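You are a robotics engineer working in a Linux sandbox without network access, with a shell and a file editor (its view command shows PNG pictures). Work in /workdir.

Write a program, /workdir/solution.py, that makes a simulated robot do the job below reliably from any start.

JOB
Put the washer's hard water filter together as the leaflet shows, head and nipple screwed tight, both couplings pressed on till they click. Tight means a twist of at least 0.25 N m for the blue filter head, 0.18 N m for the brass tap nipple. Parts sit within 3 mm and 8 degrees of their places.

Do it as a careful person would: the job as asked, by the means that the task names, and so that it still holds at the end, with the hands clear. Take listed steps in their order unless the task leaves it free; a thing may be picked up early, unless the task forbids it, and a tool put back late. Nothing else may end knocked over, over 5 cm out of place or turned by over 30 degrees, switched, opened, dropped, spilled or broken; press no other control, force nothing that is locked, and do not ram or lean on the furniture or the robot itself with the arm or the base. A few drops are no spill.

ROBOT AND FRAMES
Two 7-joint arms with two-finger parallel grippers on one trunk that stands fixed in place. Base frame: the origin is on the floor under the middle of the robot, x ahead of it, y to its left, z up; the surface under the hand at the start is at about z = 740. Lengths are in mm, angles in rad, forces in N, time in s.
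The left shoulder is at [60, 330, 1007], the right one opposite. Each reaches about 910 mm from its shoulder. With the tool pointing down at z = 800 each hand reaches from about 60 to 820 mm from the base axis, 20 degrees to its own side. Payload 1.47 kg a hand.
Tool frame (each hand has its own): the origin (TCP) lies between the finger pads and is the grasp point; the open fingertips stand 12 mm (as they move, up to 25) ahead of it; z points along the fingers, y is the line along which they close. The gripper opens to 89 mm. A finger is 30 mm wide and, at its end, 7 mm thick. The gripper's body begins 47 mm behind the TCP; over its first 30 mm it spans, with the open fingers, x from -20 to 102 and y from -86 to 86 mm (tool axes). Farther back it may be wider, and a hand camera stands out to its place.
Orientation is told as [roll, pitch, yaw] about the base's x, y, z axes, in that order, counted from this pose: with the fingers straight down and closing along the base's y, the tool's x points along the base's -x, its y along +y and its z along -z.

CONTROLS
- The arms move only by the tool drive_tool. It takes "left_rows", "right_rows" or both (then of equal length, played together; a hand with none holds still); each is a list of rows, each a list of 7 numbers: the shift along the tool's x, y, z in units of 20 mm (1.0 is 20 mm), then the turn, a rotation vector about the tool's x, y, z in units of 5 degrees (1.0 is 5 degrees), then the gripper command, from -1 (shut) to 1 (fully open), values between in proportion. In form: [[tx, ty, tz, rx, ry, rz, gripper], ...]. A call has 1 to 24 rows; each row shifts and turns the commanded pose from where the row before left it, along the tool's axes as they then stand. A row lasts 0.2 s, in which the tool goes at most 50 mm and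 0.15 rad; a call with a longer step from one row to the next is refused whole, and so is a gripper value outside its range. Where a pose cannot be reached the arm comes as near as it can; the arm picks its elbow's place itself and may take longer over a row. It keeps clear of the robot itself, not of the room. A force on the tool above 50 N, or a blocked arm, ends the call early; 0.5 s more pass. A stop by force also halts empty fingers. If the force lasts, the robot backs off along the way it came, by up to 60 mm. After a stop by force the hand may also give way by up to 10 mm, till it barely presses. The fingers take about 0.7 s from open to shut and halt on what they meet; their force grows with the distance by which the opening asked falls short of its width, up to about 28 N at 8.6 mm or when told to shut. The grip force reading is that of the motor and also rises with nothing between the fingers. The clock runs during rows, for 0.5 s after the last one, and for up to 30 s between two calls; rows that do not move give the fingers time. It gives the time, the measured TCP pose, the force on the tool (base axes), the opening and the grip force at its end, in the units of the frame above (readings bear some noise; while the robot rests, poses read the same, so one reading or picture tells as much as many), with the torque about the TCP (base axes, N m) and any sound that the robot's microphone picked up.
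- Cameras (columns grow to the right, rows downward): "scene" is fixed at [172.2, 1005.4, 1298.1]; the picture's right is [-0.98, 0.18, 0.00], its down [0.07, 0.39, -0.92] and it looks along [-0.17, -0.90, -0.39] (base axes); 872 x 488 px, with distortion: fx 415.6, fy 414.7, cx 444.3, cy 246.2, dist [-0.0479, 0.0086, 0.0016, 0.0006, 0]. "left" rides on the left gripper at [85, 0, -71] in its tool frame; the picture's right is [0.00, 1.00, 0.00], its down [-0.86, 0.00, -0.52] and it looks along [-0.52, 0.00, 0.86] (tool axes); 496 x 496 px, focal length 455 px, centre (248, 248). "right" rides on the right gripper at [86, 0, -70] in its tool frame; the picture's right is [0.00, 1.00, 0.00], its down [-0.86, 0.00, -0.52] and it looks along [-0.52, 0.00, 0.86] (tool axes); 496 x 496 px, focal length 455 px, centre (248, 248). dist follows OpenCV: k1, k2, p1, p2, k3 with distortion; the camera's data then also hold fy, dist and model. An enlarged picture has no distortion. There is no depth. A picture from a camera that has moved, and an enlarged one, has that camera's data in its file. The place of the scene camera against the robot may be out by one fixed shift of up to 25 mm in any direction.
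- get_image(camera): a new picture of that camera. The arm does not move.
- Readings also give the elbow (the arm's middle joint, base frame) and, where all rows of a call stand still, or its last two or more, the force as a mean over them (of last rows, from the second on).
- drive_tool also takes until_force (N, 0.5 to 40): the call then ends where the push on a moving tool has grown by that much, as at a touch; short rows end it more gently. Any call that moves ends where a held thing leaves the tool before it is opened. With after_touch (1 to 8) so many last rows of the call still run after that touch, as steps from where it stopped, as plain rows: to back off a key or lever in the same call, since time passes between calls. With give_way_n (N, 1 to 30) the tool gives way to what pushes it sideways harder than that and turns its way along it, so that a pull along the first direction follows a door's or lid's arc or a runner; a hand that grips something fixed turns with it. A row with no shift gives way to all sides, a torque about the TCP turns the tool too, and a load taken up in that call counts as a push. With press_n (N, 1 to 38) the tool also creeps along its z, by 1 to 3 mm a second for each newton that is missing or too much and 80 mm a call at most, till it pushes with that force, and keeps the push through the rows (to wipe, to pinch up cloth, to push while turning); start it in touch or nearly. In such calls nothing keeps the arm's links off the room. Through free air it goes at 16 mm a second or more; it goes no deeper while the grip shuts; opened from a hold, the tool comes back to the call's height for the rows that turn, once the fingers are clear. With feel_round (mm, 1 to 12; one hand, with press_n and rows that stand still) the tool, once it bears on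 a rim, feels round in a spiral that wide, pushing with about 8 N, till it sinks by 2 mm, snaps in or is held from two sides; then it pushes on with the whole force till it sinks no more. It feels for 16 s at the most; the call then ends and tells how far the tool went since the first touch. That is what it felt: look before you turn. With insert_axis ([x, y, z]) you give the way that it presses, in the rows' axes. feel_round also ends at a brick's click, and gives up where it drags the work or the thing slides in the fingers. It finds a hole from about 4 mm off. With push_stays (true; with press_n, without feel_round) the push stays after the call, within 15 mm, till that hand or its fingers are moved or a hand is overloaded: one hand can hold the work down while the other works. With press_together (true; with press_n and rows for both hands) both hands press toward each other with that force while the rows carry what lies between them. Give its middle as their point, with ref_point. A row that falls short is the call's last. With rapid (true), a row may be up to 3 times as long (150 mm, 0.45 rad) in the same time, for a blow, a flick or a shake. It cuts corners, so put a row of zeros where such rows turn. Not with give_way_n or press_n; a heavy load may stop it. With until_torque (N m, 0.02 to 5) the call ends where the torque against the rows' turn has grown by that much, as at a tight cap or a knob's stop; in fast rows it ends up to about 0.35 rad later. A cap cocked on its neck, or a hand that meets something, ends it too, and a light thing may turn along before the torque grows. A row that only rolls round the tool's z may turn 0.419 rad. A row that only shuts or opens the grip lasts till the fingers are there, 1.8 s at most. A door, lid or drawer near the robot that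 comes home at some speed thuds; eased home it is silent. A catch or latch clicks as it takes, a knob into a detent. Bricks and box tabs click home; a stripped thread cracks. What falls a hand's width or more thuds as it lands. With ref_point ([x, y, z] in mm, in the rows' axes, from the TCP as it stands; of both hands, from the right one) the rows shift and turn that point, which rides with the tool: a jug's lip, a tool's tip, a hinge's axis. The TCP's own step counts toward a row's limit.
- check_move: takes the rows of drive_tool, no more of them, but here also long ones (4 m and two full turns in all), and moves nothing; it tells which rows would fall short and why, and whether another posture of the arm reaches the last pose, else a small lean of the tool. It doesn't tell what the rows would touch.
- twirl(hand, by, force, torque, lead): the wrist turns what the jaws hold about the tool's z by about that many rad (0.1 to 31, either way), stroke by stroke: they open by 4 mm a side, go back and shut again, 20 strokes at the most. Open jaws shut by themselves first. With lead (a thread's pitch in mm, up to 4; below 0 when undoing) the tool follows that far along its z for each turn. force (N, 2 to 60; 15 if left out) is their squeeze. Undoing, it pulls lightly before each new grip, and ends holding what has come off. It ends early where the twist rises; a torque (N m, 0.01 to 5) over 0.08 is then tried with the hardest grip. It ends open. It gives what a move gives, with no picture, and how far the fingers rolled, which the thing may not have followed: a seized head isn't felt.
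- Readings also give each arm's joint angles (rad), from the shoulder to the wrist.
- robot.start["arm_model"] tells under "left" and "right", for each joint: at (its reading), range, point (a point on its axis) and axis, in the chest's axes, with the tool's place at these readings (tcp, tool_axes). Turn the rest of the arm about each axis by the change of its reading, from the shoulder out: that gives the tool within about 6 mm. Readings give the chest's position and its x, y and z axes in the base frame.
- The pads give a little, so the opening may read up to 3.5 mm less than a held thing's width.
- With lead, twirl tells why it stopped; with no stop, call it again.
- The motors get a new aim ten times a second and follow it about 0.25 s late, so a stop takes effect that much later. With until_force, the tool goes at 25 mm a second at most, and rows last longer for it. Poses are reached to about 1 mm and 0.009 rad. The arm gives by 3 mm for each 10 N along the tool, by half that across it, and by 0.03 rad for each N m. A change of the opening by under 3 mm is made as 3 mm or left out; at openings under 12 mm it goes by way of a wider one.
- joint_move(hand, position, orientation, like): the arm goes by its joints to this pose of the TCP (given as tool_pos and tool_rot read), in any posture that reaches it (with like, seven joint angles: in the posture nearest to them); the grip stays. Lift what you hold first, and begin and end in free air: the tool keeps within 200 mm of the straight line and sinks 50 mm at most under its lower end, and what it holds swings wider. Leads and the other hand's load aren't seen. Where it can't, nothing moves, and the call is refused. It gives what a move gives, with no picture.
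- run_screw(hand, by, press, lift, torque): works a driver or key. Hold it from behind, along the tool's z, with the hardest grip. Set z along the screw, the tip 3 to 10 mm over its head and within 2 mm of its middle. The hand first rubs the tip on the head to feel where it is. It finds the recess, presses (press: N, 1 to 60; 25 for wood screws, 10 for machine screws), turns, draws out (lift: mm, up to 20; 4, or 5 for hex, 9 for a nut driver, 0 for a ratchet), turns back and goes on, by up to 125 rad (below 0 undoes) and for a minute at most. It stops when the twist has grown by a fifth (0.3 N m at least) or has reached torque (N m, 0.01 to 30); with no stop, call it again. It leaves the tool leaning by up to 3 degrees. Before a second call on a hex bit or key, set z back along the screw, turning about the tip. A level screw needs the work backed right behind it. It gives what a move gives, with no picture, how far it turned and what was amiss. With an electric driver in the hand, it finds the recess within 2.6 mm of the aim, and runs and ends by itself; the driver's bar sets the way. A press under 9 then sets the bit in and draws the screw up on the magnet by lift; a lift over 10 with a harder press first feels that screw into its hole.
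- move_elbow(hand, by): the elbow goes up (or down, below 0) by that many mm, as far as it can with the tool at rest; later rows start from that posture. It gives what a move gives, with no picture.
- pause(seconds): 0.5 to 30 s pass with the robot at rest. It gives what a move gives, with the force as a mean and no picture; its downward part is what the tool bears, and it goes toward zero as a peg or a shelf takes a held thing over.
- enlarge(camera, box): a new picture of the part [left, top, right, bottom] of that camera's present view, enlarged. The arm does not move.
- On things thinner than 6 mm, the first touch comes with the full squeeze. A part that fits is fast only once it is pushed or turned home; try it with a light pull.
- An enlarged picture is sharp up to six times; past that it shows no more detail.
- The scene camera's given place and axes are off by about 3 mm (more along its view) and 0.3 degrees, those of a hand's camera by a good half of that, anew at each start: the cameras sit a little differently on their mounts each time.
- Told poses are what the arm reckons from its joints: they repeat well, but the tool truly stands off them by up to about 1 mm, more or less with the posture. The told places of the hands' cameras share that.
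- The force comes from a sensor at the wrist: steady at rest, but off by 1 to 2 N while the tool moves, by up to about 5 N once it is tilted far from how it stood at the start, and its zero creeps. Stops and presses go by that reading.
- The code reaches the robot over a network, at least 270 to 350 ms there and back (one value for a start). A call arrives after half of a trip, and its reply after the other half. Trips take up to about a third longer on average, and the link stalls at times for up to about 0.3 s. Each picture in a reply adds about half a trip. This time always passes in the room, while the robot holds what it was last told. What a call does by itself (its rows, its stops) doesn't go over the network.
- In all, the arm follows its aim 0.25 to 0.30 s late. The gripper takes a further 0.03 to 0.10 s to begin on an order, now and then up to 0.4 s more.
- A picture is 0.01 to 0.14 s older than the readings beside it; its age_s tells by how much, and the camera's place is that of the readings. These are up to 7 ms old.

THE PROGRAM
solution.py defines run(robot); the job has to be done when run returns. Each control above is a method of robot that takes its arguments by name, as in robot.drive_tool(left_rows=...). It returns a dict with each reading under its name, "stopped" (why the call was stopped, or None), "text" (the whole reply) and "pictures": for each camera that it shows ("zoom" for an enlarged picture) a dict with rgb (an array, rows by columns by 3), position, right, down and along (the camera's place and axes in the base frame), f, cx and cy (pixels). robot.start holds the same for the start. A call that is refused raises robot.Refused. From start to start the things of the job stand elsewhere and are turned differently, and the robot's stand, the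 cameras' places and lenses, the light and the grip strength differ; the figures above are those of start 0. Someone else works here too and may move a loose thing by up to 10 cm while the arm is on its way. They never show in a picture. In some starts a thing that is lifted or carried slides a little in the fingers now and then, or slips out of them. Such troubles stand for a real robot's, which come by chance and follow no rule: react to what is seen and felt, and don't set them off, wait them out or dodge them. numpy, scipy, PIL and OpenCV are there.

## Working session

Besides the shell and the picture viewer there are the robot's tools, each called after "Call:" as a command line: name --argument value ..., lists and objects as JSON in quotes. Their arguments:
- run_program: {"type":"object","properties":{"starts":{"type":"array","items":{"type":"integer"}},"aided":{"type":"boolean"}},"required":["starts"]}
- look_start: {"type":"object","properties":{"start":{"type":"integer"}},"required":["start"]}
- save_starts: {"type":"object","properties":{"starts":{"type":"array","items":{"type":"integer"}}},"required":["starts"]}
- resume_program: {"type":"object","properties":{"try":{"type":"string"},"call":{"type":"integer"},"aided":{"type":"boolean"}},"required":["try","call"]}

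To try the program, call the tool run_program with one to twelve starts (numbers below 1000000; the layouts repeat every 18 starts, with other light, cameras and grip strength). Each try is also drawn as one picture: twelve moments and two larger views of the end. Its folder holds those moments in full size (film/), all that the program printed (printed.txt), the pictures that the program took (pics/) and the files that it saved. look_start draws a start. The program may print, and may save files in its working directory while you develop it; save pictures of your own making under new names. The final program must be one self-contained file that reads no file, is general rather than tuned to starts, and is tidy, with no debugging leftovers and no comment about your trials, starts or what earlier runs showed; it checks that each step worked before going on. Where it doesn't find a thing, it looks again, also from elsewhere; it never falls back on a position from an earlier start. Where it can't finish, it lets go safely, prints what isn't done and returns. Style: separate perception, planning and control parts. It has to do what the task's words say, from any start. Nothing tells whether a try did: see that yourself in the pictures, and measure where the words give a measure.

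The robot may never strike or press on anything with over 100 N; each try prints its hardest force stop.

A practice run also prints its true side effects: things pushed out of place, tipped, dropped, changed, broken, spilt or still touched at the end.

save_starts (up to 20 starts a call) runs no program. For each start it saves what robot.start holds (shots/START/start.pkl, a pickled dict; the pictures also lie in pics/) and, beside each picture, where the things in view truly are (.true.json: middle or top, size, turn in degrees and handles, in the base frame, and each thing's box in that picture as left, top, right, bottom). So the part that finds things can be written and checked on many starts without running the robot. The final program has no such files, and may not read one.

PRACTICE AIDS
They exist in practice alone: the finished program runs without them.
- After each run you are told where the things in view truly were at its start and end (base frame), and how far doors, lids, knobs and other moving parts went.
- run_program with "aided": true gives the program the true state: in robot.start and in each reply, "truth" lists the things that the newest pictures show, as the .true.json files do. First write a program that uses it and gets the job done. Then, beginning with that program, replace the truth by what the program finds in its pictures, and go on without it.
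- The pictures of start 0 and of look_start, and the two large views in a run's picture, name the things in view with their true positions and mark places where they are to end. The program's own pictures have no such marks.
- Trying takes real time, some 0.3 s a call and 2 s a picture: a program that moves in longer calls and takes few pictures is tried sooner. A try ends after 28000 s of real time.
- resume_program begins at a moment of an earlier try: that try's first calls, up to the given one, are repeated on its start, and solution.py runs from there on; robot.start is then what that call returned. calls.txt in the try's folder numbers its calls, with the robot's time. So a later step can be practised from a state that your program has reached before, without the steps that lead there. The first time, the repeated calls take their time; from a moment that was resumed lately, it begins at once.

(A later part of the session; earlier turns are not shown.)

```bash
cd /workdir; sed -n 330,600p src/3_planning.py
```

```text
            costs[some] += np.where(gaps < least, np.inf, 12 * np.exp(-np.maximum(gaps, 0) / 11))
        return costs

    def rate_landings(self, hand, poses, opening, ignore=(), load=None):
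        """As `rate`, for poses to which the hand comes along its fingers."""
        costs = self.rate(hand, poses, opening, ignore=ignore, load=load, landing=True)
        for distance, least in ((STANDOFF / 2, 3.0), (STANDOFF, 8.0)):
            some = np.flatnonzero(np.isfinite(costs))
            if len(some):
                standoffs = [backed_off(poses[i], distance) for i in some]
                costs[some] += 0.3 * self.rate(hand, standoffs, opening, least, ignore=ignore)
        return costs

    def ranked(self, grasps):
        """Those of the grasps that can be made, the easiest first."""
        rated = []
        for hand, opening in dict.fromkeys((grasp.hand, grasp.opening) for grasp in grasps):
            own = [grasp for grasp in grasps if grasp.hand is hand and grasp.opening == opening]
            costs = self.rate_landings(hand, [grasp.pose for grasp in own], opening, [own[0].load.part])
            rated += [replace(g, cost=g.cost + c) for g, c in zip(own, costs) if np.isfinite(g.cost + c)]
        return sorted(rated, key=lambda grasp: grasp.cost)

    # Fitting parts

    def seatings(self, hand, step, load, width):
        """Tool poses that hold the load on the rim of its seat, and how awkward each is."""
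        mouth, depth = self.world.seat(step.part, step.mouth).pose, step.mouth - (step.home if step.clicks else step.lodged)
        poses = [mouth.rolled(heading) @ load.pose.inverse() for heading in HEADINGS]
        ignore = [step.part] if step.part is GREY_COUPLING else [step.part, BOWL]
        costs = self.rate(hand, [pose.shifted(-depth * UP) for pose in poses], width + 12, ignore=ignore, landing=True)
        costs += 0.3 * self.rate(hand, [pose.shifted(HOVER * UP) for pose in poses], width + 12, ignore=ignore)
        over_all = max(HOVER, 210 - step.mouth) if YELLOW_COUPLING in self.world.fitted else HOVER
        return poses, costs + 0.5 * hand.arm.solve([pose.shifted(over_all * UP) for pose in poses])[1]

    def grasp_to_fit(self, thing, step):
        """The best grasp of an upright part with which it can also be fitted, or None."""
        grasps = []
        for hand, lean in product(self.hands, (0.0,) if thing.part is RING else LEANS):
            own = list(top_grasps(hand, thing, lean))
            onward = self.seatings(hand, step, own[0].load, thing.part.width)[1].min()
            grasps += [replace(grasp, cost=grasp.cost + onward) for grasp in own if np.isfinite(onward)]
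        return next(iter(self.ranked(grasps)), None)

    def grasp_on_seat(self, step, seen):
        """The best grasp of a part on its seat."""
        grasps, costs = [], []
        for hand, lean in product(self.hands, LEANS if step.clicks else (0.0,)):
            own = list(rim_grasps(hand, seen) if step.part is RING else top_grasps(hand, seen, lean))
            ignore = [step.part] if step.part is GREY_COUPLING else [BOWL]
            ratings = self.rate_landings(hand, [grasp.pose for grasp in own], own[0].width + 12, ignore)
            grasps += own
            costs += [grasp.cost + rating for grasp, rating in zip(own, ratings)]
        return cheapest(grasps, costs, f"take hold of the {step.part.name}")

    def fingertips_at(self, tips, opening, along):
        """A hand and its pose, pointing down, with the middle of its fingertips here and their line nearly this way."""
        poses = [fingers_at(tips, tool_axes(heading), opening) for heading in HEADINGS]
        askew = np.array([10 * abs(pose.R[:, 0] @ along) for pose in poses])
        costs = [self.rate_landings(hand, poses, opening, [BOWL]) + askew for hand in self.hands]
        return cheapest(list(product(self.hands, poses)), np.concatenate(costs), "reach the top of the filter")

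    # Moving things about on the table

    def _places(self, spacing):
        places = np.array(list(product(np.arange(300, 680, spacing), np.arange(-420, 200, spacing), [TABLE])))
        return places[self.world.room.inset(places) > 55]

    def free_spots(self, hand, part, near, count):
        """Roomy places on the table that the hand reaches with ease, not too far from here."""
        places = self._places(20.0)
        room = self.world.room_at(places, [part])
        reach = np.linalg.norm((places - hand.arm.shoulder)[:, :2], axis=1)
        costs = (0.06 * np.linalg.norm(places - near, axis=1) + 0.2 * np.maximum(np.abs(reach - 470) - 60, 0)
                 - np.minimum(room, 90) + 0.4 * np.maximum(170 - self.world.room.inset(places), 0))
        if BOWL in self.world.things:
            costs += 0.5 * np.maximum(190 - np.linalg.norm(places - self.world.things[BOWL].pose.p, axis=1), 0)
        spots = []
        for i in np.argsort(costs):
            if room[i] > part.shape.radius + 20 and len(spots) < count and all(level_distance(places[i], s) > 70 for s in spots):
                spots.append(places[i])
        return spots

    def _landings(self, hand, load, opening, goals_for):
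        goals, costs = goals_for(hand)
        poses = [goal.pose @ load.pose.inverse() for goal in goals]
        return goals, (costs + self.rate_landings(hand, poses, opening, [load.part], load) if goals else costs)

    def _best_move(self, grasps, goals_for, what):
        """The best of the grasps for reaching one of the goals, which `goals_for` lists with their costs."""
        goals_for = lru_cache(goals_for)
        costs = [grasp.cost + self._landings(grasp.hand, grasp.load, grasp.opening, goals_for)[1].min(initial=np.inf)
                 for grasp in grasps]
        return cheapest([replace(grasp, cost=cost) for grasp, cost in zip(grasps, costs)], costs, what), goals_for

    def landing(self, hand, goals_for):
        """The best of the goals for what the hand holds, as it holds it."""
        return cheapest(*self._landings(hand, hand.load, hand.opening + 18, goals_for), f"put the {hand.load.part.name} down")

    def _resting_goals(self, hand, part, near, tilts):
        ways = list(product(enumerate(self.free_spots(hand, part, at_height(near, TABLE), 5)), HEADINGS[::2], tilts))
        return ([resting(part, spot, heading, tilt) for (_, spot), heading, tilt in ways],
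                np.array([0.5 * rank + 8 * (tilt - tilts[0]) for (rank, _), _, tilt in ways]))

    def stand_up(self, thing):
        """How to take a thing that isn't upright and turn it toward its foot."""
        leans, tilts = way_up(thing)
        grasps = self.ranked([grasp for hand in self.hands for grasp in righting_grasps(hand, thing, leans)])
        best_of_each_lean = {(grasp.hand, round(grasp.pose.R[2, 0], 2)): grasp for grasp in reversed(grasps)}
        return self._best_move(sorted(best_of_each_lean.values(), key=attrgetter("cost"))[:10],
                               lambda hand: self._resting_goals(hand, thing.part, thing.middle, np.array(tilts) * DEG),
                               f"stand the {thing.part.name} up")

    def shift(self, thing):
        """How to bring a thing, as it rests, to where there is more room to handle it."""
        def goals_for(hand):
            goals, costs = self._resting_goals(hand, thing.part, MIDFIELD, (0.0 if thing.upright else thing.tilt,))
            if goals and not thing.upright:
                onward = [next(righting_grasps(hand, goal, way_up(thing)[0][-2:])) for goal in goals]
                costs = costs + self.rate_landings(hand, [g.pose for g in onward], onward[0].opening, [thing.part])
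            return goals, costs

        grasps = self.ranked([grasp for hand in self.hands for grasp in shifting_grasps(hand, thing)])
        return self._best_move(grasps[:4], goals_for, f"shift the {thing.part.name}")

    def prepare(self, thing):
        """How to make a thing fit to be taken: stand it up if need be and if that is easy enough, else shift it."""
        moves, costs = [], []
        for plan, detour in ((self.stand_up, 0.0), (self.shift, 14.0))[thing.upright:]:
            if min(costs, default=np.inf) > detour:
                with suppress(NoWay):
                    moves.append(plan(thing))
                    costs.append(moves[-1][0].cost + detour)
        return cheapest(moves, costs, f"handle the {thing.part.name}")

    def put_aside(self, hand):
        """Where to set down what the hand holds, in the attitude in which it is held."""
        held = Thing(hand.load.part, hand.pose @ hand.load.pose)
        tilts = (0.0 if held.upright else held.tilt,)
        return self.landing(hand, lambda _: self._resting_goals(hand, held.part, held.middle, tilts))

    # The bowl's station

    @staticmethod
    def hold_pose(bowl):
        """Where the left hand pinches the base, leaning in over the spigot."""
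        axes = tool_axes(heading_of(bowl.R[:, 0]), 37 * DEG)
        return fingers_at(bowl.apply([55.0, 0.0, 2.0]) - FINGER_HALF_WIDTH * axes[:, 0], axes, 2 * BASE_HALF_WIDTH)

    def rate_stations(self, bowls):
        """How awkward the job would be with the bowl at each of these poses."""
        left = self.hands[0]
        gone = [BOWL] + [step.part for step in LEAFLET[:4]] + [HEAD]
        costs = self.rate_landings(left, [self.hold_pose(bowl) for bowl in bowls], HOLD_OPENING, gone)
        costs += np.array([4 * abs(wrap(heading_of(bowl.R[:, 0]) - 80 * DEG)) ** 2 for bowl in bowls])
        for hand, height in zip(self.hands, (220.0, 290.0)):
            away = [heading_of(bowl.p - hand.arm.shoulder) for bowl in bowls]
            costs += hand.arm.solve([Pose(bowl.p + height * UP, tool_axes(h)) for bowl, h in zip(bowls, away)])[1]
            costs += [3 * ramp(level_distance(bowl.p, hand.arm.shoulder), 540, 660) for bowl in bowls]
        axis, toe = (self.world.room_at(np.array([bowl.apply([x, 0, 0]) for bowl in bowls]), [BOWL]) for x in (0, 45))
        return np.where(np.minimum(axis, toe) < 42, np.inf, costs + 8 * ramp(axis, 105, 45) ** 2 + 2 * ramp(toe, 70, 40))

    def move_to_station(self, elsewhere=False):
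        """How to bring the bowl to where both hands can work on it; None if it is well placed and may stay."""
        bowl = self.world.things[BOWL]
        places = self._places(20.0)
        places = places[(self.world.room_at(places, [BOWL]) > 42) & (places[:, 1] > -220)]
        stations = [Pose(place, tilted(heading * DEG)) for place in places for heading in (55, 75, 95)]
        costs = self.rate_stations([bowl.pose] + stations)
        if elsewhere:
            costs[1:] += [20 * ramp(level_distance(station.p, bowl.pose.p), 170, 100) for station in stations]
        elif costs[0] < costs.min() + 3:
            return None
        costs = costs[1:] + 0.004 * np.array([level_distance(station.p, bowl.pose.p) for station in stations])
        best = np.argsort(costs)[:25]
        higher = 24.0 if HEAD in self.world.fast else 0.0
        leans = (40, 50) if NIPPLE in self.world.fitted else (0, -8, 8, -25, 25)
        grasps = self.ranked([g for hand, lean in product(self.hands, leans) for g in top_grasps(hand, bowl, lean * DEG, higher)])
        return self._best_move(grasps[:14], lambda _: ([Thing(BOWL, stations[i]) for i in best], costs[best]), "move the bowl")

    def screwing_grip(self, hand, point):
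        """The roll of a grip at this point on the filter from which the wrist turns freely both ways."""
        grips = [Pose(point, tool_axes(heading)) for heading in HEADINGS]
        costs = self.rate(hand, grips, 66, ignore=[BOWL]) + 2 * np.abs(hand.arm.solve(grips)[0][:, 6])
        return cheapest(grips, costs, "turn the part")

    # Looking and travelling

    def viewpoint(self, hands, target, distance, slope, heading):
        """A hand and its pose to see the target from this far, as nearly as may be from this side."""
        options, costs = [], []
        for hand in hands:
            mount = hand.lens.mount
            frames = [tool_axes(heading + offset, np.arccos(-mount.z[0]) - slope) for offset in HEADINGS]
            poses = [Pose(target - axes @ (mount.p + distance * mount.z), axes) for axes in frames]
            options += [(hand, pose) for pose in poses]
            costs += list(self.rate(hand, poses, hand.opening, 20.0) + 6 * np.abs(wrap(HEADINGS)))
        return cheapest(options, costs, "get a view")

    def opposite_views(self, hand, point):
        """Four poses over a point: from two opposite sides, each near and far."""
        rounds = [[Pose(point + UP * height, tool_axes(heading + side)) for side, height in
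                   ((0, 110), (0, 35), (np.pi, 35), (np.pi, 110))] for heading in HEADINGS]
        costs = self.rate(hand, sum(rounds, []), hand.opening, 10.0).reshape(-1, 4).sum(1)
        return cheapest(rounds, costs, "look at the bowl from both sides")

    def _leg_is_clear(self, hand, start, end):
        """Whether the straight way between two postures has room, and more of it far from its ends."""
        angles = np.linspace(start, end, 8 + int(12 * np.abs(end - start).max()))
        places, frames = hand.arm.forward(angles)[:2]
        astray = np.linalg.norm(np.cross(places - places[0], unit(places[-1] - places[0])), axis=1).max()
        if astray > 180 or places[:, 2].min() < min(places[[0, -1], 2]) - 40:
            return False
        gaps = self.clearance(hand, angles, hand.opening, load=hand.load, ignore=[hand.load.part] if hand.load else ())
        sweep = level_distance(places[0], places[-1]) + 100 * np.linalg.norm(turn_between(frames[0], frames[-1]))
        growth = np.linspace(0, 0.1 * sweep, len(gaps))
        return (gaps >= np.minimum(np.minimum(gaps[0] + growth, gaps[-1] + growth[::-1]) - 3, 22)).all()

    def routes(self, hand, goal):
        """Clear routes to the goal, the shortest first, as lists of (pose, joint angles)."""
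        def above(pose):
            outward = at_height(pose.p - hand.arm.shoulder, 0.0)
            ways = [UP, UP - 0.45 * unit(outward)][:1 + (np.linalg.norm(outward) > 590)]
            return [pose.shifted(way * (z - pose.p[2])) for z in (835, 875, 925, 985, 1050) if z > pose.p[2] + 10 for way in ways]

        side = hand.arm.side
        hubs = [Pose(np.array([x, y * side, 1060.0]), tool_axes(heading))
                for x, y in ((300, 365), (520, 340), (430, 200), (450, 0))
                for heading in (heading_of(hand.pose.R[:, 0]), heading_of(goal.R[:, 0]), -0.3 * side)]
        poses, stages = [hand.pose, goal], []
        for stage in (above(hand.pose), hubs, above(goal)):
            stages.append([()] + [(len(poses) + i,) for i in range(len(stage))])
            poses += stage
        angles, costs = hand.arm.solve(poses)
        angles[0], costs[0] = hand.joints, 0.0
        ways = [(0, *sum(stops, ()), 1) for stops in product(*stages)]
        ways = [way for way in ways if np.isfinite(costs[list(way)]).all()]
        is_clear = lru_cache(None)(lambda start, end: self._leg_is_clear(hand, angles[start], angles[end]))
        for way in sorted(ways, key=lambda way: (0.4 + np.linalg.norm(np.diff(angles[list(way)], axis=0), axis=1)).sum()):
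            if is_clear(*way[-2:]) and all(is_clear(*leg) for leg in zip(way, way[1:])):
                yield [(poses[i], angles[i]) for i in way[1:]]
```

```bash
cd /workdir; sed -n 1,330p src/4_control.py
```

```text
# =====================================================================================
# Control
# =====================================================================================

FULLY_OPEN = 89.0
TOUCH, PROD, NUDGE, PRESS = 3.5, 8.0, 12.0, 38.0  # N
BOWL_WEIGHT = 2.4  # N, with what is in it
SNUG = 3.6  # how far the ring is drawn back against the neck
SIGHT_BIAS = 0.7  # a held part sits this much nearer the camera than it seems to, against a seat farther off


class Refusal(Trouble):
    """The robot would not make a move."""


class Link:
    """The line to the robot; it keeps the newest readings."""

    def __init__(self, robot):
        self.robot, self.reading = robot, robot.start

    def call(self, control, **arguments):
        try:
            reply = getattr(self.robot, control)(**arguments)
        except self.robot.Refused as refusal:
            raise Refusal(f"{control} was refused: {refusal}") from None
        if "left_tool_pos" in reply:
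            self.reading = reply
        return reply


class Hand:
    """One arm with its gripper and camera. `aim` is the commanded pose, `load` what it holds."""

    def __init__(self, link, side):
        self.link, self.side = link, side
        start = link.reading
        self.arm = Arm(start["arm_model"][side], Pose(np.array(start["chest position"], float), np.transpose(start["chest axes"])))
        self.lens = Lens(start["pictures"][side], self.pose)
        self.aim, self.asked = self.pose, min(self.opening, FULLY_OPEN)
        self.load = None
        self.steadying = False

    def _read(self, name):
        return np.array(self.link.reading[f"{self.side}_{name}"], float)

    @property
    def pose(self):
        return Pose(self._read("tool_pos"), Rotation.from_euler("xyz", self._read("tool_rot")).as_matrix() @ TOOL_DOWN)

    @property
    def opening(self):
        return float(self._read("opening"))

    @property
    def joints(self):
        return self._read("joint angles")

    @property
    def load_height(self):
        return float((self.pose @ self.load.pose).p[2] - TABLE)

    def view(self, focus, radius=None, past_load=True):
        """A picture: the whole view, or an enlargement of a ball round the focus."""
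        if radius is None:
            picture = self.link.call("get_image", camera=self.side)["pictures"][self.side]
        else:
            box = self.lens.box_round(self.pose, focus, radius)
            picture = self.link.call("enlarge", camera=self.side, box=box)["pictures"]["zoom"]
        if self.lens.cast is None:
            self.lens.learn_cast(picture)
        view = View(picture, self.lens, self.pose, self.opening, focus)
        if self.load and past_load:
            view.cover((view.tool @ self.load.pose).apply(outline_points(self.load.part)), 1.5)
        return view

    def weigh(self):
        """The downward pull on the wrist."""
        self.link.call("pause", seconds=0.5)
        return -float(self._read("wrist_force")[2])

    @property
    def slack(self):
        """Whether the fingers have closed in as far as they were asked to."""
        return self.opening < self.asked + 1.5

    def _check_load(self):
        if self.load and self.slack:
            raise Trouble(f"the {self.load.part.name} has slipped")

    def follow(self, poses, **guards):
        """Go through the poses, one row each; return the robot's replies."""
        replies = []
        for first in range(0, len(poses), 24):
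            batch = poses[first:first + 24]
            steps = [start.inverse() @ end for start, end in zip([self.aim, *batch], batch)]
            rows = [[*map(float, step.p / 20), *map(float, turn_between(np.eye(3), step.R) / (5 * DEG)),
                     float(2 * self.asked / FULLY_OPEN - 1)] for step in steps]
            replies.append(self.link.call("drive_tool", **{f"{self.side}_rows": rows}, **guards))
            strayed = np.linalg.norm(self.pose.p - batch[-1].p) > 3 and "until_force" not in guards
            self.aim = self.pose if replies[-1]["stopped"] or strayed else batch[-1]
            self._check_load()
            if replies[-1]["stopped"]:
                break
        return replies

    @staticmethod
    def line(start, goal, step):
        rotation = turn_between(start.R, goal.R)
        count = int(max(np.linalg.norm(goal.p - start.p) / step, np.linalg.norm(rotation) / 0.14)) + 1
        return [Pose(start.p + k * (goal.p - start.p), turn(k * rotation) @ start.R) for k in np.arange(1, count + 1) / count]

    def slide(self, goal, step=20.0):
        """Go straight to the goal, through free air."""
        stopped = self.follow(self.line(self.aim, goal, step))[-1]["stopped"]
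        if stopped:
            raise Trouble(stopped)

    def withdraw(self):
        self.slide(backed_off(self.aim), 12.0)

    def feel(self, goal, slow=10.0, force=TOUCH):
        """Go straight toward the goal, the last stretch slowly; tell whether something was touched."""
        way = goal.p - self.aim.p
        brink = goal.shifted(-unit(way) * slow)
        quick = self.line(self.aim, brink, 10.0) if np.linalg.norm(way) > slow + 2 else []
        poses = quick + (self.line(brink if quick else self.aim, goal, 1.3) if slow or not quick else [])
        return bool(self.follow(poses, until_force=force)[-1]["stopped"])

    def trim(self, goal):
        """Go to the goal and take up what the arm falls short of it by; tell whether the way was free."""
        if self.feel(goal, 0.0, 6.0):
            return False
        short = goal.p - self.pose.p
        if np.linalg.norm(short[:2]) > 0.25:
            self.slide(self.aim.shifted(short))
        return True

    def swing(self, goal, angles):
        """Go to the goal by the joints."""
        reply = self.link.call("joint_move", hand=self.side, position=goal.p.tolist(), like=angles.tolist(),
                               orientation=Rotation.from_matrix(goal.R @ TOOL_DOWN).as_euler("xyz").tolist())
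        self.aim = self.pose if reply["stopped"] else goal
        self._check_load()
        if reply["stopped"]:
            raise Trouble(reply["stopped"])

    def twirl(self, twist, pitch):
        """Screw down what stands between the fingers, by a good turn; tell whether it is tight."""
        reply = self.link.call("twirl", hand=self.side, by=8.0, force=20, torque=twist, lead=pitch)
        self.aim, self.asked = self.pose, min(self.opening, FULLY_OPEN)
        return "rose to the torque" in reply["text"]

    def open_to(self, width):
        if abs(width - self.asked) > 1:
            self.asked = float(np.clip(width, 0, FULLY_OPEN))
            self.follow([self.aim])

    def close_on(self, width):
        """Squeeze something this wide; tell whether it is there."""
        self.open_to(max(width - 11, 4.5))
        return max(width - 4.5, self.asked + 1.5) < self.opening < width + 3.5

    def let_go(self, width):
        self.load = None
        self.open_to(width)


class Mover:
    """Takes the hands about the room."""

    def __init__(self, planner):
        self.planner, self.hands = planner, planner.hands

    def _go(self, hand, goal):
        if np.linalg.norm(goal.p - hand.pose.p) < 2 and np.linalg.norm(turn_between(hand.pose.R, goal.R)) < 0.03:
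            return
        for route in islice(self.planner.routes(hand, goal), 6):
            try:
                for pose, angles in route:
                    hand.swing(pose, angles)
                return
            except Refusal:
                continue
        self.planner.dead_ends.append((hand, goal))
        raise NoWay(f"no clear way for the {hand.side} hand")

    def park(self, hand):
        self._go(hand, hand.arm.parking)

    def travel(self, hand, goal):
        """Take a hand to the goal, with the other one out of the way unless it is needed."""
        other = next(h for h in self.hands if h is not hand)
        if not other.steadying:
            try:
                self.park(other)
            except NoWay:
                self.park(hand)
                self.park(other)
        self._go(hand, goal)


class Scout:
    """Points the cameras at things and keeps the world up to date with what they show."""

    SURVEY = ((500, 130, 185), (480, -130, 175), (440, -410, 150), (660, -300, 165))

    def __init__(self, world, mover):
        self.world, self.mover, self.hands = world, mover, mover.hands
        self.sides = cycle((70 * DEG, 100 * DEG, 50 * DEG))
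        self.hard_to_see = set()

    def _take_up(self, hands, target, distance, slope, heading):
        """Bring one of the hands to where its camera looks at the target."""
        hand, pose = self.mover.planner.viewpoint(hands, target, distance, slope, heading)
        if not hand.load:
            hand.open_to(FULLY_OPEN)
        self.mover.travel(hand, pose)
        return hand

    def _view_from(self, target, distance, slope, heading):
        hand = self._take_up(self.hands[:1] if target[1] > 60 else self.hands[1:], target, distance, slope, heading)
        return hand, hand.view(target)

    def _recognise(self, hand, view, wanted):
        """Look closely at each spot that might be a wanted part, and keep the best sighting of each."""
        things, spigot = self.world.things, []
        loose = [step.part for step in LEAFLET if step.part not in self.world.fitted]
        if BOWL in things and BOWL not in wanted:
            view.cover(things[BOWL].pose.apply(np.vstack([outline_points(FLANGE) + UP * z for z in (BASE_HEIGHT, PORT_TOP)])))
            spigot.append(self.world.seat(SPIGOT, BASE_HEIGHT).middle)

        def vacant(place):
            taken = spigot + [thing.middle for thing in things.values() if thing.match > 0.62 or thing.part not in wanted]
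            return self.world.room.holds(place) and all(level_distance(place, other) > 28 for other in taken)

        guesses = sorted((guess for part in wanted for guess in detect(view, part, vacant)), key=BY_MATCH, reverse=True)
        visited = []
        for guess in guesses:
            needed = things[guess.part].match - 0.1 if guess.part in things else 0.3
            if guess.match < needed or not vacant(guess.middle) or any(level_distance(guess.middle, v) < 20 for v in visited):
                continue
            visited.append(guess.middle)
            best = identify(hand.view(guess.middle, 95 if guess.part is BOWL else 48), guess, loose)
            if best.part in wanted and best.match > (things[best.part].match if best.part in things else GOOD_MATCH):
                things[best.part] = best

    def survey(self):
        """Look over the whole table."""
        for x, y, heading in self.SURVEY:
            hand, view = self._view_from(np.array([x, y, TABLE]), 560, 66 * DEG, heading * DEG)
            self.world.room.add(view)
            self._recognise(hand, view, [BOWL] + [step.part for step in LEAFLET])
        if not self.world.things:
            raise Trouble("none of the parts is to be seen")
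        self.world.room.measure(self.world.things.values())

    def search(self, part):
        """Look for a part whose place isn't known, where it was and then everywhere; tell whether it is found."""
        lookouts = [(self.world.last_seen[part], 400, 70, 180)] if part in self.world.last_seen else []
        lookouts += [((x, y), 560, 66, heading) for x, y, heading in self.SURVEY]
        lookouts += [((x, y), 430, 60, 180 - np.sign(y) * 60) for x in (380, 620) for y in (-380, -130, 130)]
        for place, distance, slope, heading in lookouts:
            if part in self.world.things:
                break
            try:
                self._recognise(*self._view_from(at_height(place, TABLE), distance, slope * DEG, heading * DEG), [part])
            except Trouble:
                continue
        return part in self.world.things

    def locate(self, part):
        if not self.search(part):
            raise Trouble(f"the {part.name} is nowhere to be seen")
        return self.world.things[part]

    def confirm(self, hand, part):
        """Look at a part from where the hand is; it has to be about where it was."""
        thing = self.world.things[part]
        focus, radius = (thing.pose.apply([15, 0, 35]), 85) if part is BOWL else (thing.middle, part.shape.radius + 28)
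        seen = recheck(hand.view(focus, radius), thing)
        if seen.match < (0.28 if level_distance(seen.middle, thing.middle) < 5 else GOOD_MATCH):
            self.world.forget(part)
            raise Trouble(f"the {part.name} is not where it was")
        self.world.things[part] = seen
        return seen

    def sight_landmark(self, hand, part=None):
        """Measure where the seat for this part is, and put the bowl there."""
        for again in (False, True):
            if again or part is GREY_COUPLING:
                self.confirm(hand, BOWL)
            landmark = self.world.landmark(part)
            view = hand.view(landmark.middle, landmark.part.shape.radius + 14)
            seen = fit_landmark(view, landmark)
            if seen.match > 0.42:
                self.world.shift_bowl(seen.pose.p - landmark.pose.p)
                return view, seen
        raise Hidden(f"the {landmark.part.name} does not show clearly")

    def sight_load(self, hand):
        """Measure how the held part sits between the fingers; if that fails, it is to be gripped anew, once."""
        held = Thing(hand.load.part, hand.pose @ hand.load.pose)
        seen = fit_in_hand(hand.view(held.middle, held.part.shape.radius + 20, past_load=False), hand.load)
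        if seen.match > POOR_MATCH:
            hand.load = seen
        elif held.part not in self.hard_to_see:
            self.hard_to_see.add(held.part)
            raise Trouble(f"the {held.part.name} does not show clearly in the hand")

    def calibrate(self, hand):
        """Learn how the hand's camera truly sits, from opposite views of the top of the filter."""
        if hand.lens.calibrated:
            return
        landmark = self.world.landmark()
        top = landmark.pose.p + UP * (landmark.part.shape.height + 16)
        hand.open_to(FULLY_OPEN)
        sightings = []
        for pose in self.mover.planner.opposite_views(hand, top):
            self.mover.travel(hand, pose)
            if not sightings:
                self.confirm(hand, BOWL)
            view, seen = self.sight_landmark(hand)
            sightings.append((view, seen.middle))
        hand.lens.calibrate(sightings)
        if not hand.lens.calibrated:
            raise Trouble("the views of the bowl do not agree")

    def _nearest_hand(self, point):
        return min(self.hands, key=lambda hand: np.linalg.norm(hand.pose.p - point))
```

```bash
cd /workdir; sed -n 330,620p src/4_control.py; cat src/5_job.py
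```

```text
        return min(self.hands, key=lambda hand: np.linalg.norm(hand.pose.p - point))

    def peer_in(self, step):
        """Look into a part's hollow from above; tell whether the part shows, and whether it sticks out."""
        self.locate(BOWL)
        mouth = self.world.seat(step.part, step.mouth).pose.p
        hand = self._nearest_hand(mouth)
        self._take_up([hand], mouth, 190, 62 * DEG, heading_of(hand.pose.R[:, 0]))
        try:
            self.sight_landmark(hand)
        except Hidden:
            return True, True
        home, mouth = (self.world.seat(step.part, height) for height in (step.home, step.mouth))
        view = hand.view((home.middle + mouth.pose.p) / 2, (step.mouth - step.home) / 3 + 25)
        on_rim = step.part is WASHER and paint_share(view, mouth.pose.apply(Solid.around(13.0, 0.0, HEADINGS)), RED) > 0.14
        return on_rim or (shows_ribs if step.part is STRAINER else shows_paint)(view, home), on_rim

    def inspect(self, step):
        """The part as it sits on its seat, seen from the side; each look is from another side than the last."""
        bowl = self.locate(BOWL)
        seat = self.world.seat(step.part, (step.home + step.mouth) / 2)
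        hand = self._nearest_hand(seat.middle)
        self._take_up([hand], (seat.middle + bowl.middle) / 2, 260, 35 * DEG, bowl.heading + next(self.sides))
        if level_distance(self.confirm(hand, BOWL).pose.p, bowl.pose.p) > 6 or step.part is not GREY_COUPLING:
            seat = self.world.seat(step.part, (step.home + step.mouth) / 2)
        view = hand.view(seat.middle, (step.mouth - step.home + step.part.shape.height) / 3 + step.part.shape.radius + 8)
        if step.part is RING:
            return fit_ring(view, self.world.seat(RING, step.home))
        return fit_height(view, seat, step.home - 3, step.mouth + 4)


class Worker:
    """Handles the parts: takes, sets down, seats, screws and presses them."""

    SEARCH = np.array([(0, 0), (-1.1, 0), (1.1, 0), (0, 1.1), (0, -1.1), (2.3, 0), (-2.2, 0), (0, 0)])

    def __init__(self, world, mover, scout):
        self.world, self.mover, self.scout, self.planner = world, mover, scout, mover.planner
        self.left, self.right = mover.hands

    def _close_in(self, hand, pose, width, part):
        """From the standoff, come in along the fingers and grip."""
        hand.slide(backed_off(pose, STANDOFF - 15))
        barred = hand.feel(pose, 5.0, 5.0) and np.linalg.norm(hand.pose.p - pose.p) > 2
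        if barred or not hand.close_on(width):
            self.planner.dead_ends.append((hand, pose))
            raise Trouble(f"the fingers {'met something on their way to' if barred else 'missed'} the {part.name}")

    def take(self, grasp):
        """Make the grasp, after a close look, and lift the thing a little."""
        hand, part = grasp.hand, grasp.load.part
        believed = self.world.things[part]
        hand.open_to(min(hand.asked, grasp.opening))
        self.mover.travel(hand, backed_off(grasp.pose))
        hand.open_to(grasp.opening)
        seen = self.scout.confirm(hand, part)
        swivel = wrap(seen.heading - believed.heading)
        if np.linalg.norm(seen.middle - believed.middle) > 9 or max(abs(swivel), abs(seen.tilt - believed.tilt)) > 10 * DEG:
            raise Replan
        correction = Pose(at_height(seen.middle, believed.middle[2]), tilted(swivel)) @ Pose(-believed.middle, np.eye(3))
        pose = correction @ grasp.pose
        self._close_in(hand, pose, grasp.width, part)
        if part is RING and seen.raised and self.world.rest is None:
            self.world.rest = seen.middle
        short = hand.pose.inverse().apply(pose.p) * [part is not RING, 0, 1]
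        hand.load = replace(grasp.load, pose=grasp.load.pose.shifted(short))
        if part is not BOWL:
            self.world.forget(part)
        hand.slide(hand.aim.shifted(UP * 28), 10.0)

    def set_down(self, hand, goal):
        pose = goal.pose @ hand.load.pose.inverse()
        self.mover.travel(hand, pose.shifted(UP * 28))
        hand.feel(pose.shifted(-UP * 6), 12.0)
        part, width = hand.load.part, hand.opening
        self.world.things[part] = come_to_rest(goal)
        hand.let_go(width + (10 if part is RING else 18))
        hand.withdraw()

    def move(self, grasp, goals_for):
        """Take a thing and set it down at the best of the goals."""
        self.take(grasp)
        if grasp.load.part is not BOWL:
            self.scout.sight_load(grasp.hand)
        self.set_down(grasp.hand, self.planner.landing(grasp.hand, goals_for))

    def _line_up(self, hand, step):
        """Wait over the seat, measure seat and load, and give the pose that puts one on the other."""
        for _ in range(3):
            poses, costs = self.planner.seatings(hand, step, hand.load, hand.opening)
            costs += [0.3 * np.linalg.norm(turn_between(hand.pose.R, pose.R)) for pose in poses]
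            self.mover.travel(hand, cheapest(poses, costs, f"fit the {step.part.name}").shifted(HOVER * UP))
            self.scout.sight_landmark(hand, step.part)
            self.scout.sight_load(hand)
            axis = hand.pose.R @ hand.load.pose.z
            if angle_between(axis, UP) < 8 * DEG:
                axes = turn(np.cross(axis, UP) / np.sinc(angle_between(axis, UP) / np.pi)) @ hand.pose.R
                return Pose(self.world.seat(step.part, step.mouth).pose.p - axes @ hand.load.pose.p, axes)
        raise Trouble(f"the {step.part.name} does not hang straight")

    @staticmethod
    def _lift_off(hand, unladen, height):
        """Lift the held part off its seat and tell whether it came; if the bowl hangs on, that is set down again."""
        hand.slide(hand.aim.shifted(UP * 7), 3.0)
        if hand.weigh() > unladen + 0.55 * BOWL_WEIGHT:
            hand.feel(hand.aim.shifted(-UP * 14), 99.0)
            return False
        hand.slide(hand.aim.shifted(UP * (height - hand.load_height)), 10.0)
        return True

    @staticmethod
    def _push(step, tries):
        """How hard to lower a part: a push on the rim would tip the washer, and a tipped washer takes a push to flatten."""
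        if step.pitch:
            return TOUCH if tries < 2 else PROD
        return TOUCH if step.part is WASHER else NUDGE

    def _lower_in(self, hand, step):
        """Lower the held part into its seat, trying places round about if it meets the rim."""
        depth = step.mouth - step.lodged
        for tries, offset in enumerate(self.SEARCH - [0.0 if step.clicks else SIGHT_BIAS, 0.0]):
            mouth = self._line_up(hand, step)
            unladen = hand.weigh()
            if hand.trim(mouth.shifted(mouth.R[:, :2] @ offset + 5 * UP)):
                hand.feel(hand.aim.shifted(-UP * (5 + depth + 2)), 99.0, self._push(step, tries))
            if hand.load_height < step.lodged + 0.5 * depth + 0.2 or not self._lift_off(hand, unladen, step.mouth + HOVER):
                return
        raise Trouble(f"the {step.part.name} does not go into its seat")

    def _hook_on(self, hand, step):
        """Hook the ring's far side over the neck, draw it snug so that the held side is clear, and tip that down."""
        mouth = self._line_up(hand, step)
        middle = mouth.apply(hand.load.pose.p)
        far = unit(at_height(middle - mouth.apply(UP * finger_reach(RING.width)), 0.0))
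        hook = middle + RING_BORE * far

        def hooked(tilt, out, up):
            return Pose(hook + out * far + up * UP, turn(np.cross(UP, far) * tilt * DEG)) @ mouth.shifted(-hook)

        if not hand.trim(hooked(12, 4.0, 6.0)):
            raise Trouble("the sealing ring met something over the neck")
        hand.feel(hooked(12, 4.0, -3.0), 99.0)
        hand.slide(hooked(12, -SNUG, -3.0), 1.5)
        hand.follow([hooked(tilt, -SNUG, -3.0 - (12 - tilt) / 7) for tilt in range(11, 1, -1)], until_force=TOUCH)

    def _press_home(self, hand, step):
        """Press the held coupling down till it clicks; the arm gives, so it aims below the seat, and the bowl may slide."""
        start, goal = hand.pose, hand.aim.shifted(-UP * (hand.load_height - step.home + 17))
        for _ in range(3):
            replies = hand.follow(hand.line(hand.aim, goal, 1.2), until_force=PRESS)
            if any(sound in reply["text"] for reply in replies for sound in ("click", "snap")):
                self.world.fast.add(step.part)
            if step.part in self.world.fast or not replies[-1]["stopped"]:
                break
        hand.slide(hand.pose)
        self.world.shift_bowl(hand.pose.p - start.p)

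    @staticmethod
    def _leave(hand):
        hand.let_go(hand.opening + 12)
        hand.withdraw()

    def seat(self, hand, step):
        """Put the held part on its seat, press it home if it is a coupling, and let go."""
        if step.part is RING:
            self._hook_on(hand, step)
        else:
            self._lower_in(hand, step)
        if step.clicks:
            self._press_home(hand, step)
        elif step.drops_in:
            hand.slide(hand.pose.shifted(0.4 * UP))
        self.world.fitted[step.part] = step.lodged if step.pitch else step.home
        self._leave(hand)

    def _take_on_seat(self, grasp):
        hand = grasp.hand
        hand.open_to(grasp.width + 12)
        self.mover.travel(hand, backed_off(grasp.pose))
        unladen = hand.weigh()
        self._close_in(hand, grasp.pose, grasp.width, grasp.load.part)
        hand.load = grasp.load
        return hand, unladen

    def press_again(self, step, seen):
        """Take hold of a coupling on its seat and press it home."""
        hand, _ = self._take_on_seat(self.planner.grasp_on_seat(step, seen))
        self._press_home(hand, step)
        self._leave(hand)

    def take_off(self, step, seen):
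        """Lift a part that sits askew off its seat and set it down on the table."""
        hand, unladen = self._take_on_seat(self.planner.grasp_on_seat(step, seen))
        if not self._lift_off(hand, unladen, step.mouth + 40):
            self._leave(hand)
            return
        del self.world.fitted[step.part]
        self.world.fast.discard(step.part)
        self.scout.sight_load(hand)
        self.set_down(hand, self.planner.put_aside(hand))

    def _reach_down(self, height, opening, along=np.zeros(3)):
        """Lower the fingertips over the filter to this height, pushing down what is in their way."""
        hand, pose = self.planner.fingertips_at(self.world.seat(ROD, height).pose.p, opening, along)
        self.scout.calibrate(hand)
        hand.open_to(opening)
        self.mover.travel(hand, backed_off(pose))
        with suppress(Hidden):
            self.scout.sight_landmark(hand)
        if hand.trim(backed_off(fingers_at(self.world.seat(ROD, height).pose.p, pose.R, opening), 20.0)):
            hand.feel(backed_off(hand.aim, -20.0), 99.0, NUDGE)
        return hand

    def tamp(self, step):
        """Push a part that sticks out of its hollow down to the rim."""
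        self._reach_down(step.mouth + 1, 13.0).withdraw()

    def smooth_down(self, step, ring):
        """With a finger on either side of the neck, push a ring that is wedged aslant down to its flange."""
        self._reach_down(step.home + RING.shape.height + 1, 2 * NECK_RADIUS + 3, level(ring.heading)).withdraw()

    def steady_bowl(self):
        """Pinch the base with the left hand."""
        hand = self.left
        pose = self.planner.hold_pose(self.world.things[BOWL].pose)
        if not np.isfinite(self.planner.rate_landings(hand, [pose], HOLD_OPENING, [BOWL])[0]):
            raise Trouble("no way to hold the base")
        hand.open_to(HOLD_OPENING)
        self.mover.travel(hand, backed_off(pose))
        self._close_in(hand, self.planner.hold_pose(self.scout.confirm(hand, BOWL).pose), 2 * BASE_HALF_WIDTH, BOWL)
        hand.steadying = True

    def free_bowl(self):
        self.left.open_to(HOLD_OPENING)
        self.left.steadying = False
        self.left.withdraw()

    def screw(self, step):
        """With the base held, turn the part down its thread till it is tight."""
        hand, part = self.right, step.part

        def grip_point(height):
            return self.world.seat(part, height + part.tips + finger_reach(part.width)).pose.p

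        self.steady_bowl()
        height = self.world.fitted[part]
        hand.open_to(part.width + 12)
        start = self.planner.screwing_grip(hand, grip_point(height))
        self.mover.travel(hand, backed_off(start))
        self.scout.sight_landmark(hand)
        self._close_in(hand, Pose(grip_point(height), start.R), part.width, part)
        for _ in range(6):
            if hand.twirl(step.twist, step.pitch):
                self.world.fast.add(part)
                break
            height = max(height - step.pitch * 8.0 / (2 * np.pi), step.home)
            hand.slide(Pose(grip_point(height), tool_axes(heading_of(hand.pose.R[:, 0]))))
        self.world.fitted[part] = step.home
        hand.open_to(part.width + 12)
        hand.withdraw()
        self.mover.park(hand)
        self.free_bowl()

    def make_safe(self):
        """After a mishap: get the hands away from things, and put down what they hold."""
        for hand in (self.right, self.left):
            if hand.load:
                load, slack, hand.load = hand.load, hand.slack, None
                self.world.last_seen[load.part] = hand.pose.p
                if slack:
                    hand.open_to(0)
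                if hand.opening > 3:
                    hand.load = load
                elif load.part is BOWL:
                    self.world.forget(BOWL)
            elif hand.pose.p[2] < TABLE + 220:
                hand.open_to(hand.opening + 12)
            hand.steadying = False
            if hand.pose.p[2] < TABLE + 220:
                hand.feel(backed_off(hand.aim, 55), 0.0, 15.0)
        for hand in (self.right, self.left):
            if hand.load:
                self.scout.locate(BOWL)
                self.set_down(hand, self.planner.put_aside(hand))


# =====================================================================================
# The job
# =====================================================================================


class Job:
    """Works through the leaflet, checking each step and trying it again if need be."""

    TRIES = 12

    def __init__(self, robot):
        link = Link(robot)
        self.world = World()
        self.planner = Planner(self.world, (Hand(link, "left"), Hand(link, "right")))
        self.mover = Mover(self.planner)
        self.scout = Scout(self.world, self.mover)
        self.worker = Worker(self.world, self.mover, self.scout)
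        self.done = []
        self.fetches = Counter()

    def persist(self, action, *arguments):
        """Do something, making things safe and starting it anew after each mishap."""
        tries = 0.0
        while tries < self.TRIES:
            try:
                return action(*arguments)
            except Replan:
                tries += 0.3
            except Trouble as trouble:
                tries += 1.0
                print(f"Trying again: {trouble}.")
                self.tidy(self.worker.make_safe)
        raise Trouble("too many tries")

    @staticmethod
    def tidy(action, *arguments):
        try:
            action(*arguments)
        except Trouble as trouble:
            print(f"While clearing up: {trouble}.")

    def station_bowl(self):
        """See to it that the bowl stands where both hands can work on it."""
        bowl = self.scout.locate(BOWL)
        moved = self.world.station is None or level_distance(bowl.pose.p, self.world.station) > 15
        if moved and NIPPLE not in self.world.fast:
            move = self.planner.move_to_station()
            if move:
                self.worker.move(*move)
            self.world.station = self.world.things[BOWL].pose.p

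    def make_room(self, part):
        """Take the bowl away from a part that may lie against it."""
        base = self.world.things[BOWL].pose.apply([20, 0, 0])
        if not self.scout.search(part) or level_distance(self.world.things[part].middle, base) < 110:
            self.worker.move(*self.planner.move_to_station(elsewhere=True))
            self.world.last_seen[part] = base

    def find(self, step):
        """Make sure that the part is known to be on the table, or on its seat, where it may have fallen."""
        part = step.part
        self.fetches[part] += 1
        if self.fetches[part] % 3 == 0:
            self.make_room(part)
        if not self.scout.search(part):
            if not (self.scout.peer_in(step)[0] if step.drops_in else self.scout.inspect(step).match > FAIR_MATCH):
                raise Trouble(f"the {part.name} is nowhere to be seen")
            self.world.fitted[part] = step.lodged

    def fetch(self, step):
        """Get the part into a hand, upright; stand it up or shift it first if it needs that."""
        for _ in range(4):
            thing = self.scout.locate(step.part)
            grasp = self.planner.grasp_to_fit(thing, step) if thing.upright else None
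            if grasp:
                self.scout.calibrate(grasp.hand)
                self.worker.take(grasp)
                return grasp.hand
            self.worker.move(*self.planner.prepare(thing))
        raise Trouble(f"the {step.part.name} does not stay upright")

    def missing(self, part):
        """A part is not on its seat: take note of it and have the step done anew."""
        del self.world.fitted[part]
        raise Trouble(f"the {part.name} is not on its seat")

    def settle_in(self, step):
        """See to it that a part which drops into a hollow has done so."""
        for _ in range(4):
            shows, sticks_out = self.scout.peer_in(step)
            if not shows and self.scout.search(step.part):
                self.missing(step.part)
            if not sticks_out:
                return
            self.worker.tamp(step)
        raise Trouble(f"the {step.part.name} does not drop in")

    def work_home(self, step):
        """Screw or press a part on its seat till it is fast and is seen to be home."""
        part = step.part
        for turns in range(4):
            seen = self.scout.inspect(step)
            if seen.match < FAIR_MATCH:
                seen = self.scout.inspect(step)
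            if seen.match < FAIR_MATCH:
                self.missing(part)
            height = self.world.fitted[part] = max(seen.pose.p[2] - TABLE, step.home)
            if height < step.home + (5.5 if step.clicks else 3) and seen.tilt < 8 * DEG and (part is RING or part in self.world.fast):
                return
            if seen.tilt > 27 * DEG or turns and (part is RING or step.pitch and height > step.lodged - 2):
                self.worker.take_off(step, seen)
                raise Trouble(f"the {part.name} sat askew")
            if part is RING:
                self.worker.smooth_down(step, seen)
            elif step.pitch:
                self.station_bowl()
                self.worker.screw(step)
            else:
                self.worker.press_again(step, seen)
        raise Trouble(f"the {part.name} does not go home")

    def fit(self, step):
        """One step of the leaflet: put the part on its seat, work it home and see that it is."""
        part = step.part
        self.scout.locate(BOWL)
        if part not in self.world.fitted:
            self.find(step)
        if part not in self.world.fitted:
            self.station_bowl()
            self.scout.calibrate(self.worker.right)
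            self.worker.seat(self.fetch(step), step)
        if step.drops_in:
            self.settle_in(step)
        else:
            self.work_home(step)
        self.world.fitted[part] = step.home

    def run(self):
        try:
            self.persist(self.scout.survey)
            for step in LEAFLET[len(self.done):]:
                self.persist(self.fit, step)
                self.done.append(step)
        except Trouble as trouble:
            print(f"Giving up: {trouble}.")
        for hand in self.planner.hands:
            self.tidy(self.mover.park, hand)
        undone = [step.part.name for step in LEAFLET if step not in self.done]
        print(f"Not fitted: {', '.join(undone)}." if undone else "The filter is put together.")


def run(robot):
    Job(robot).run()
```

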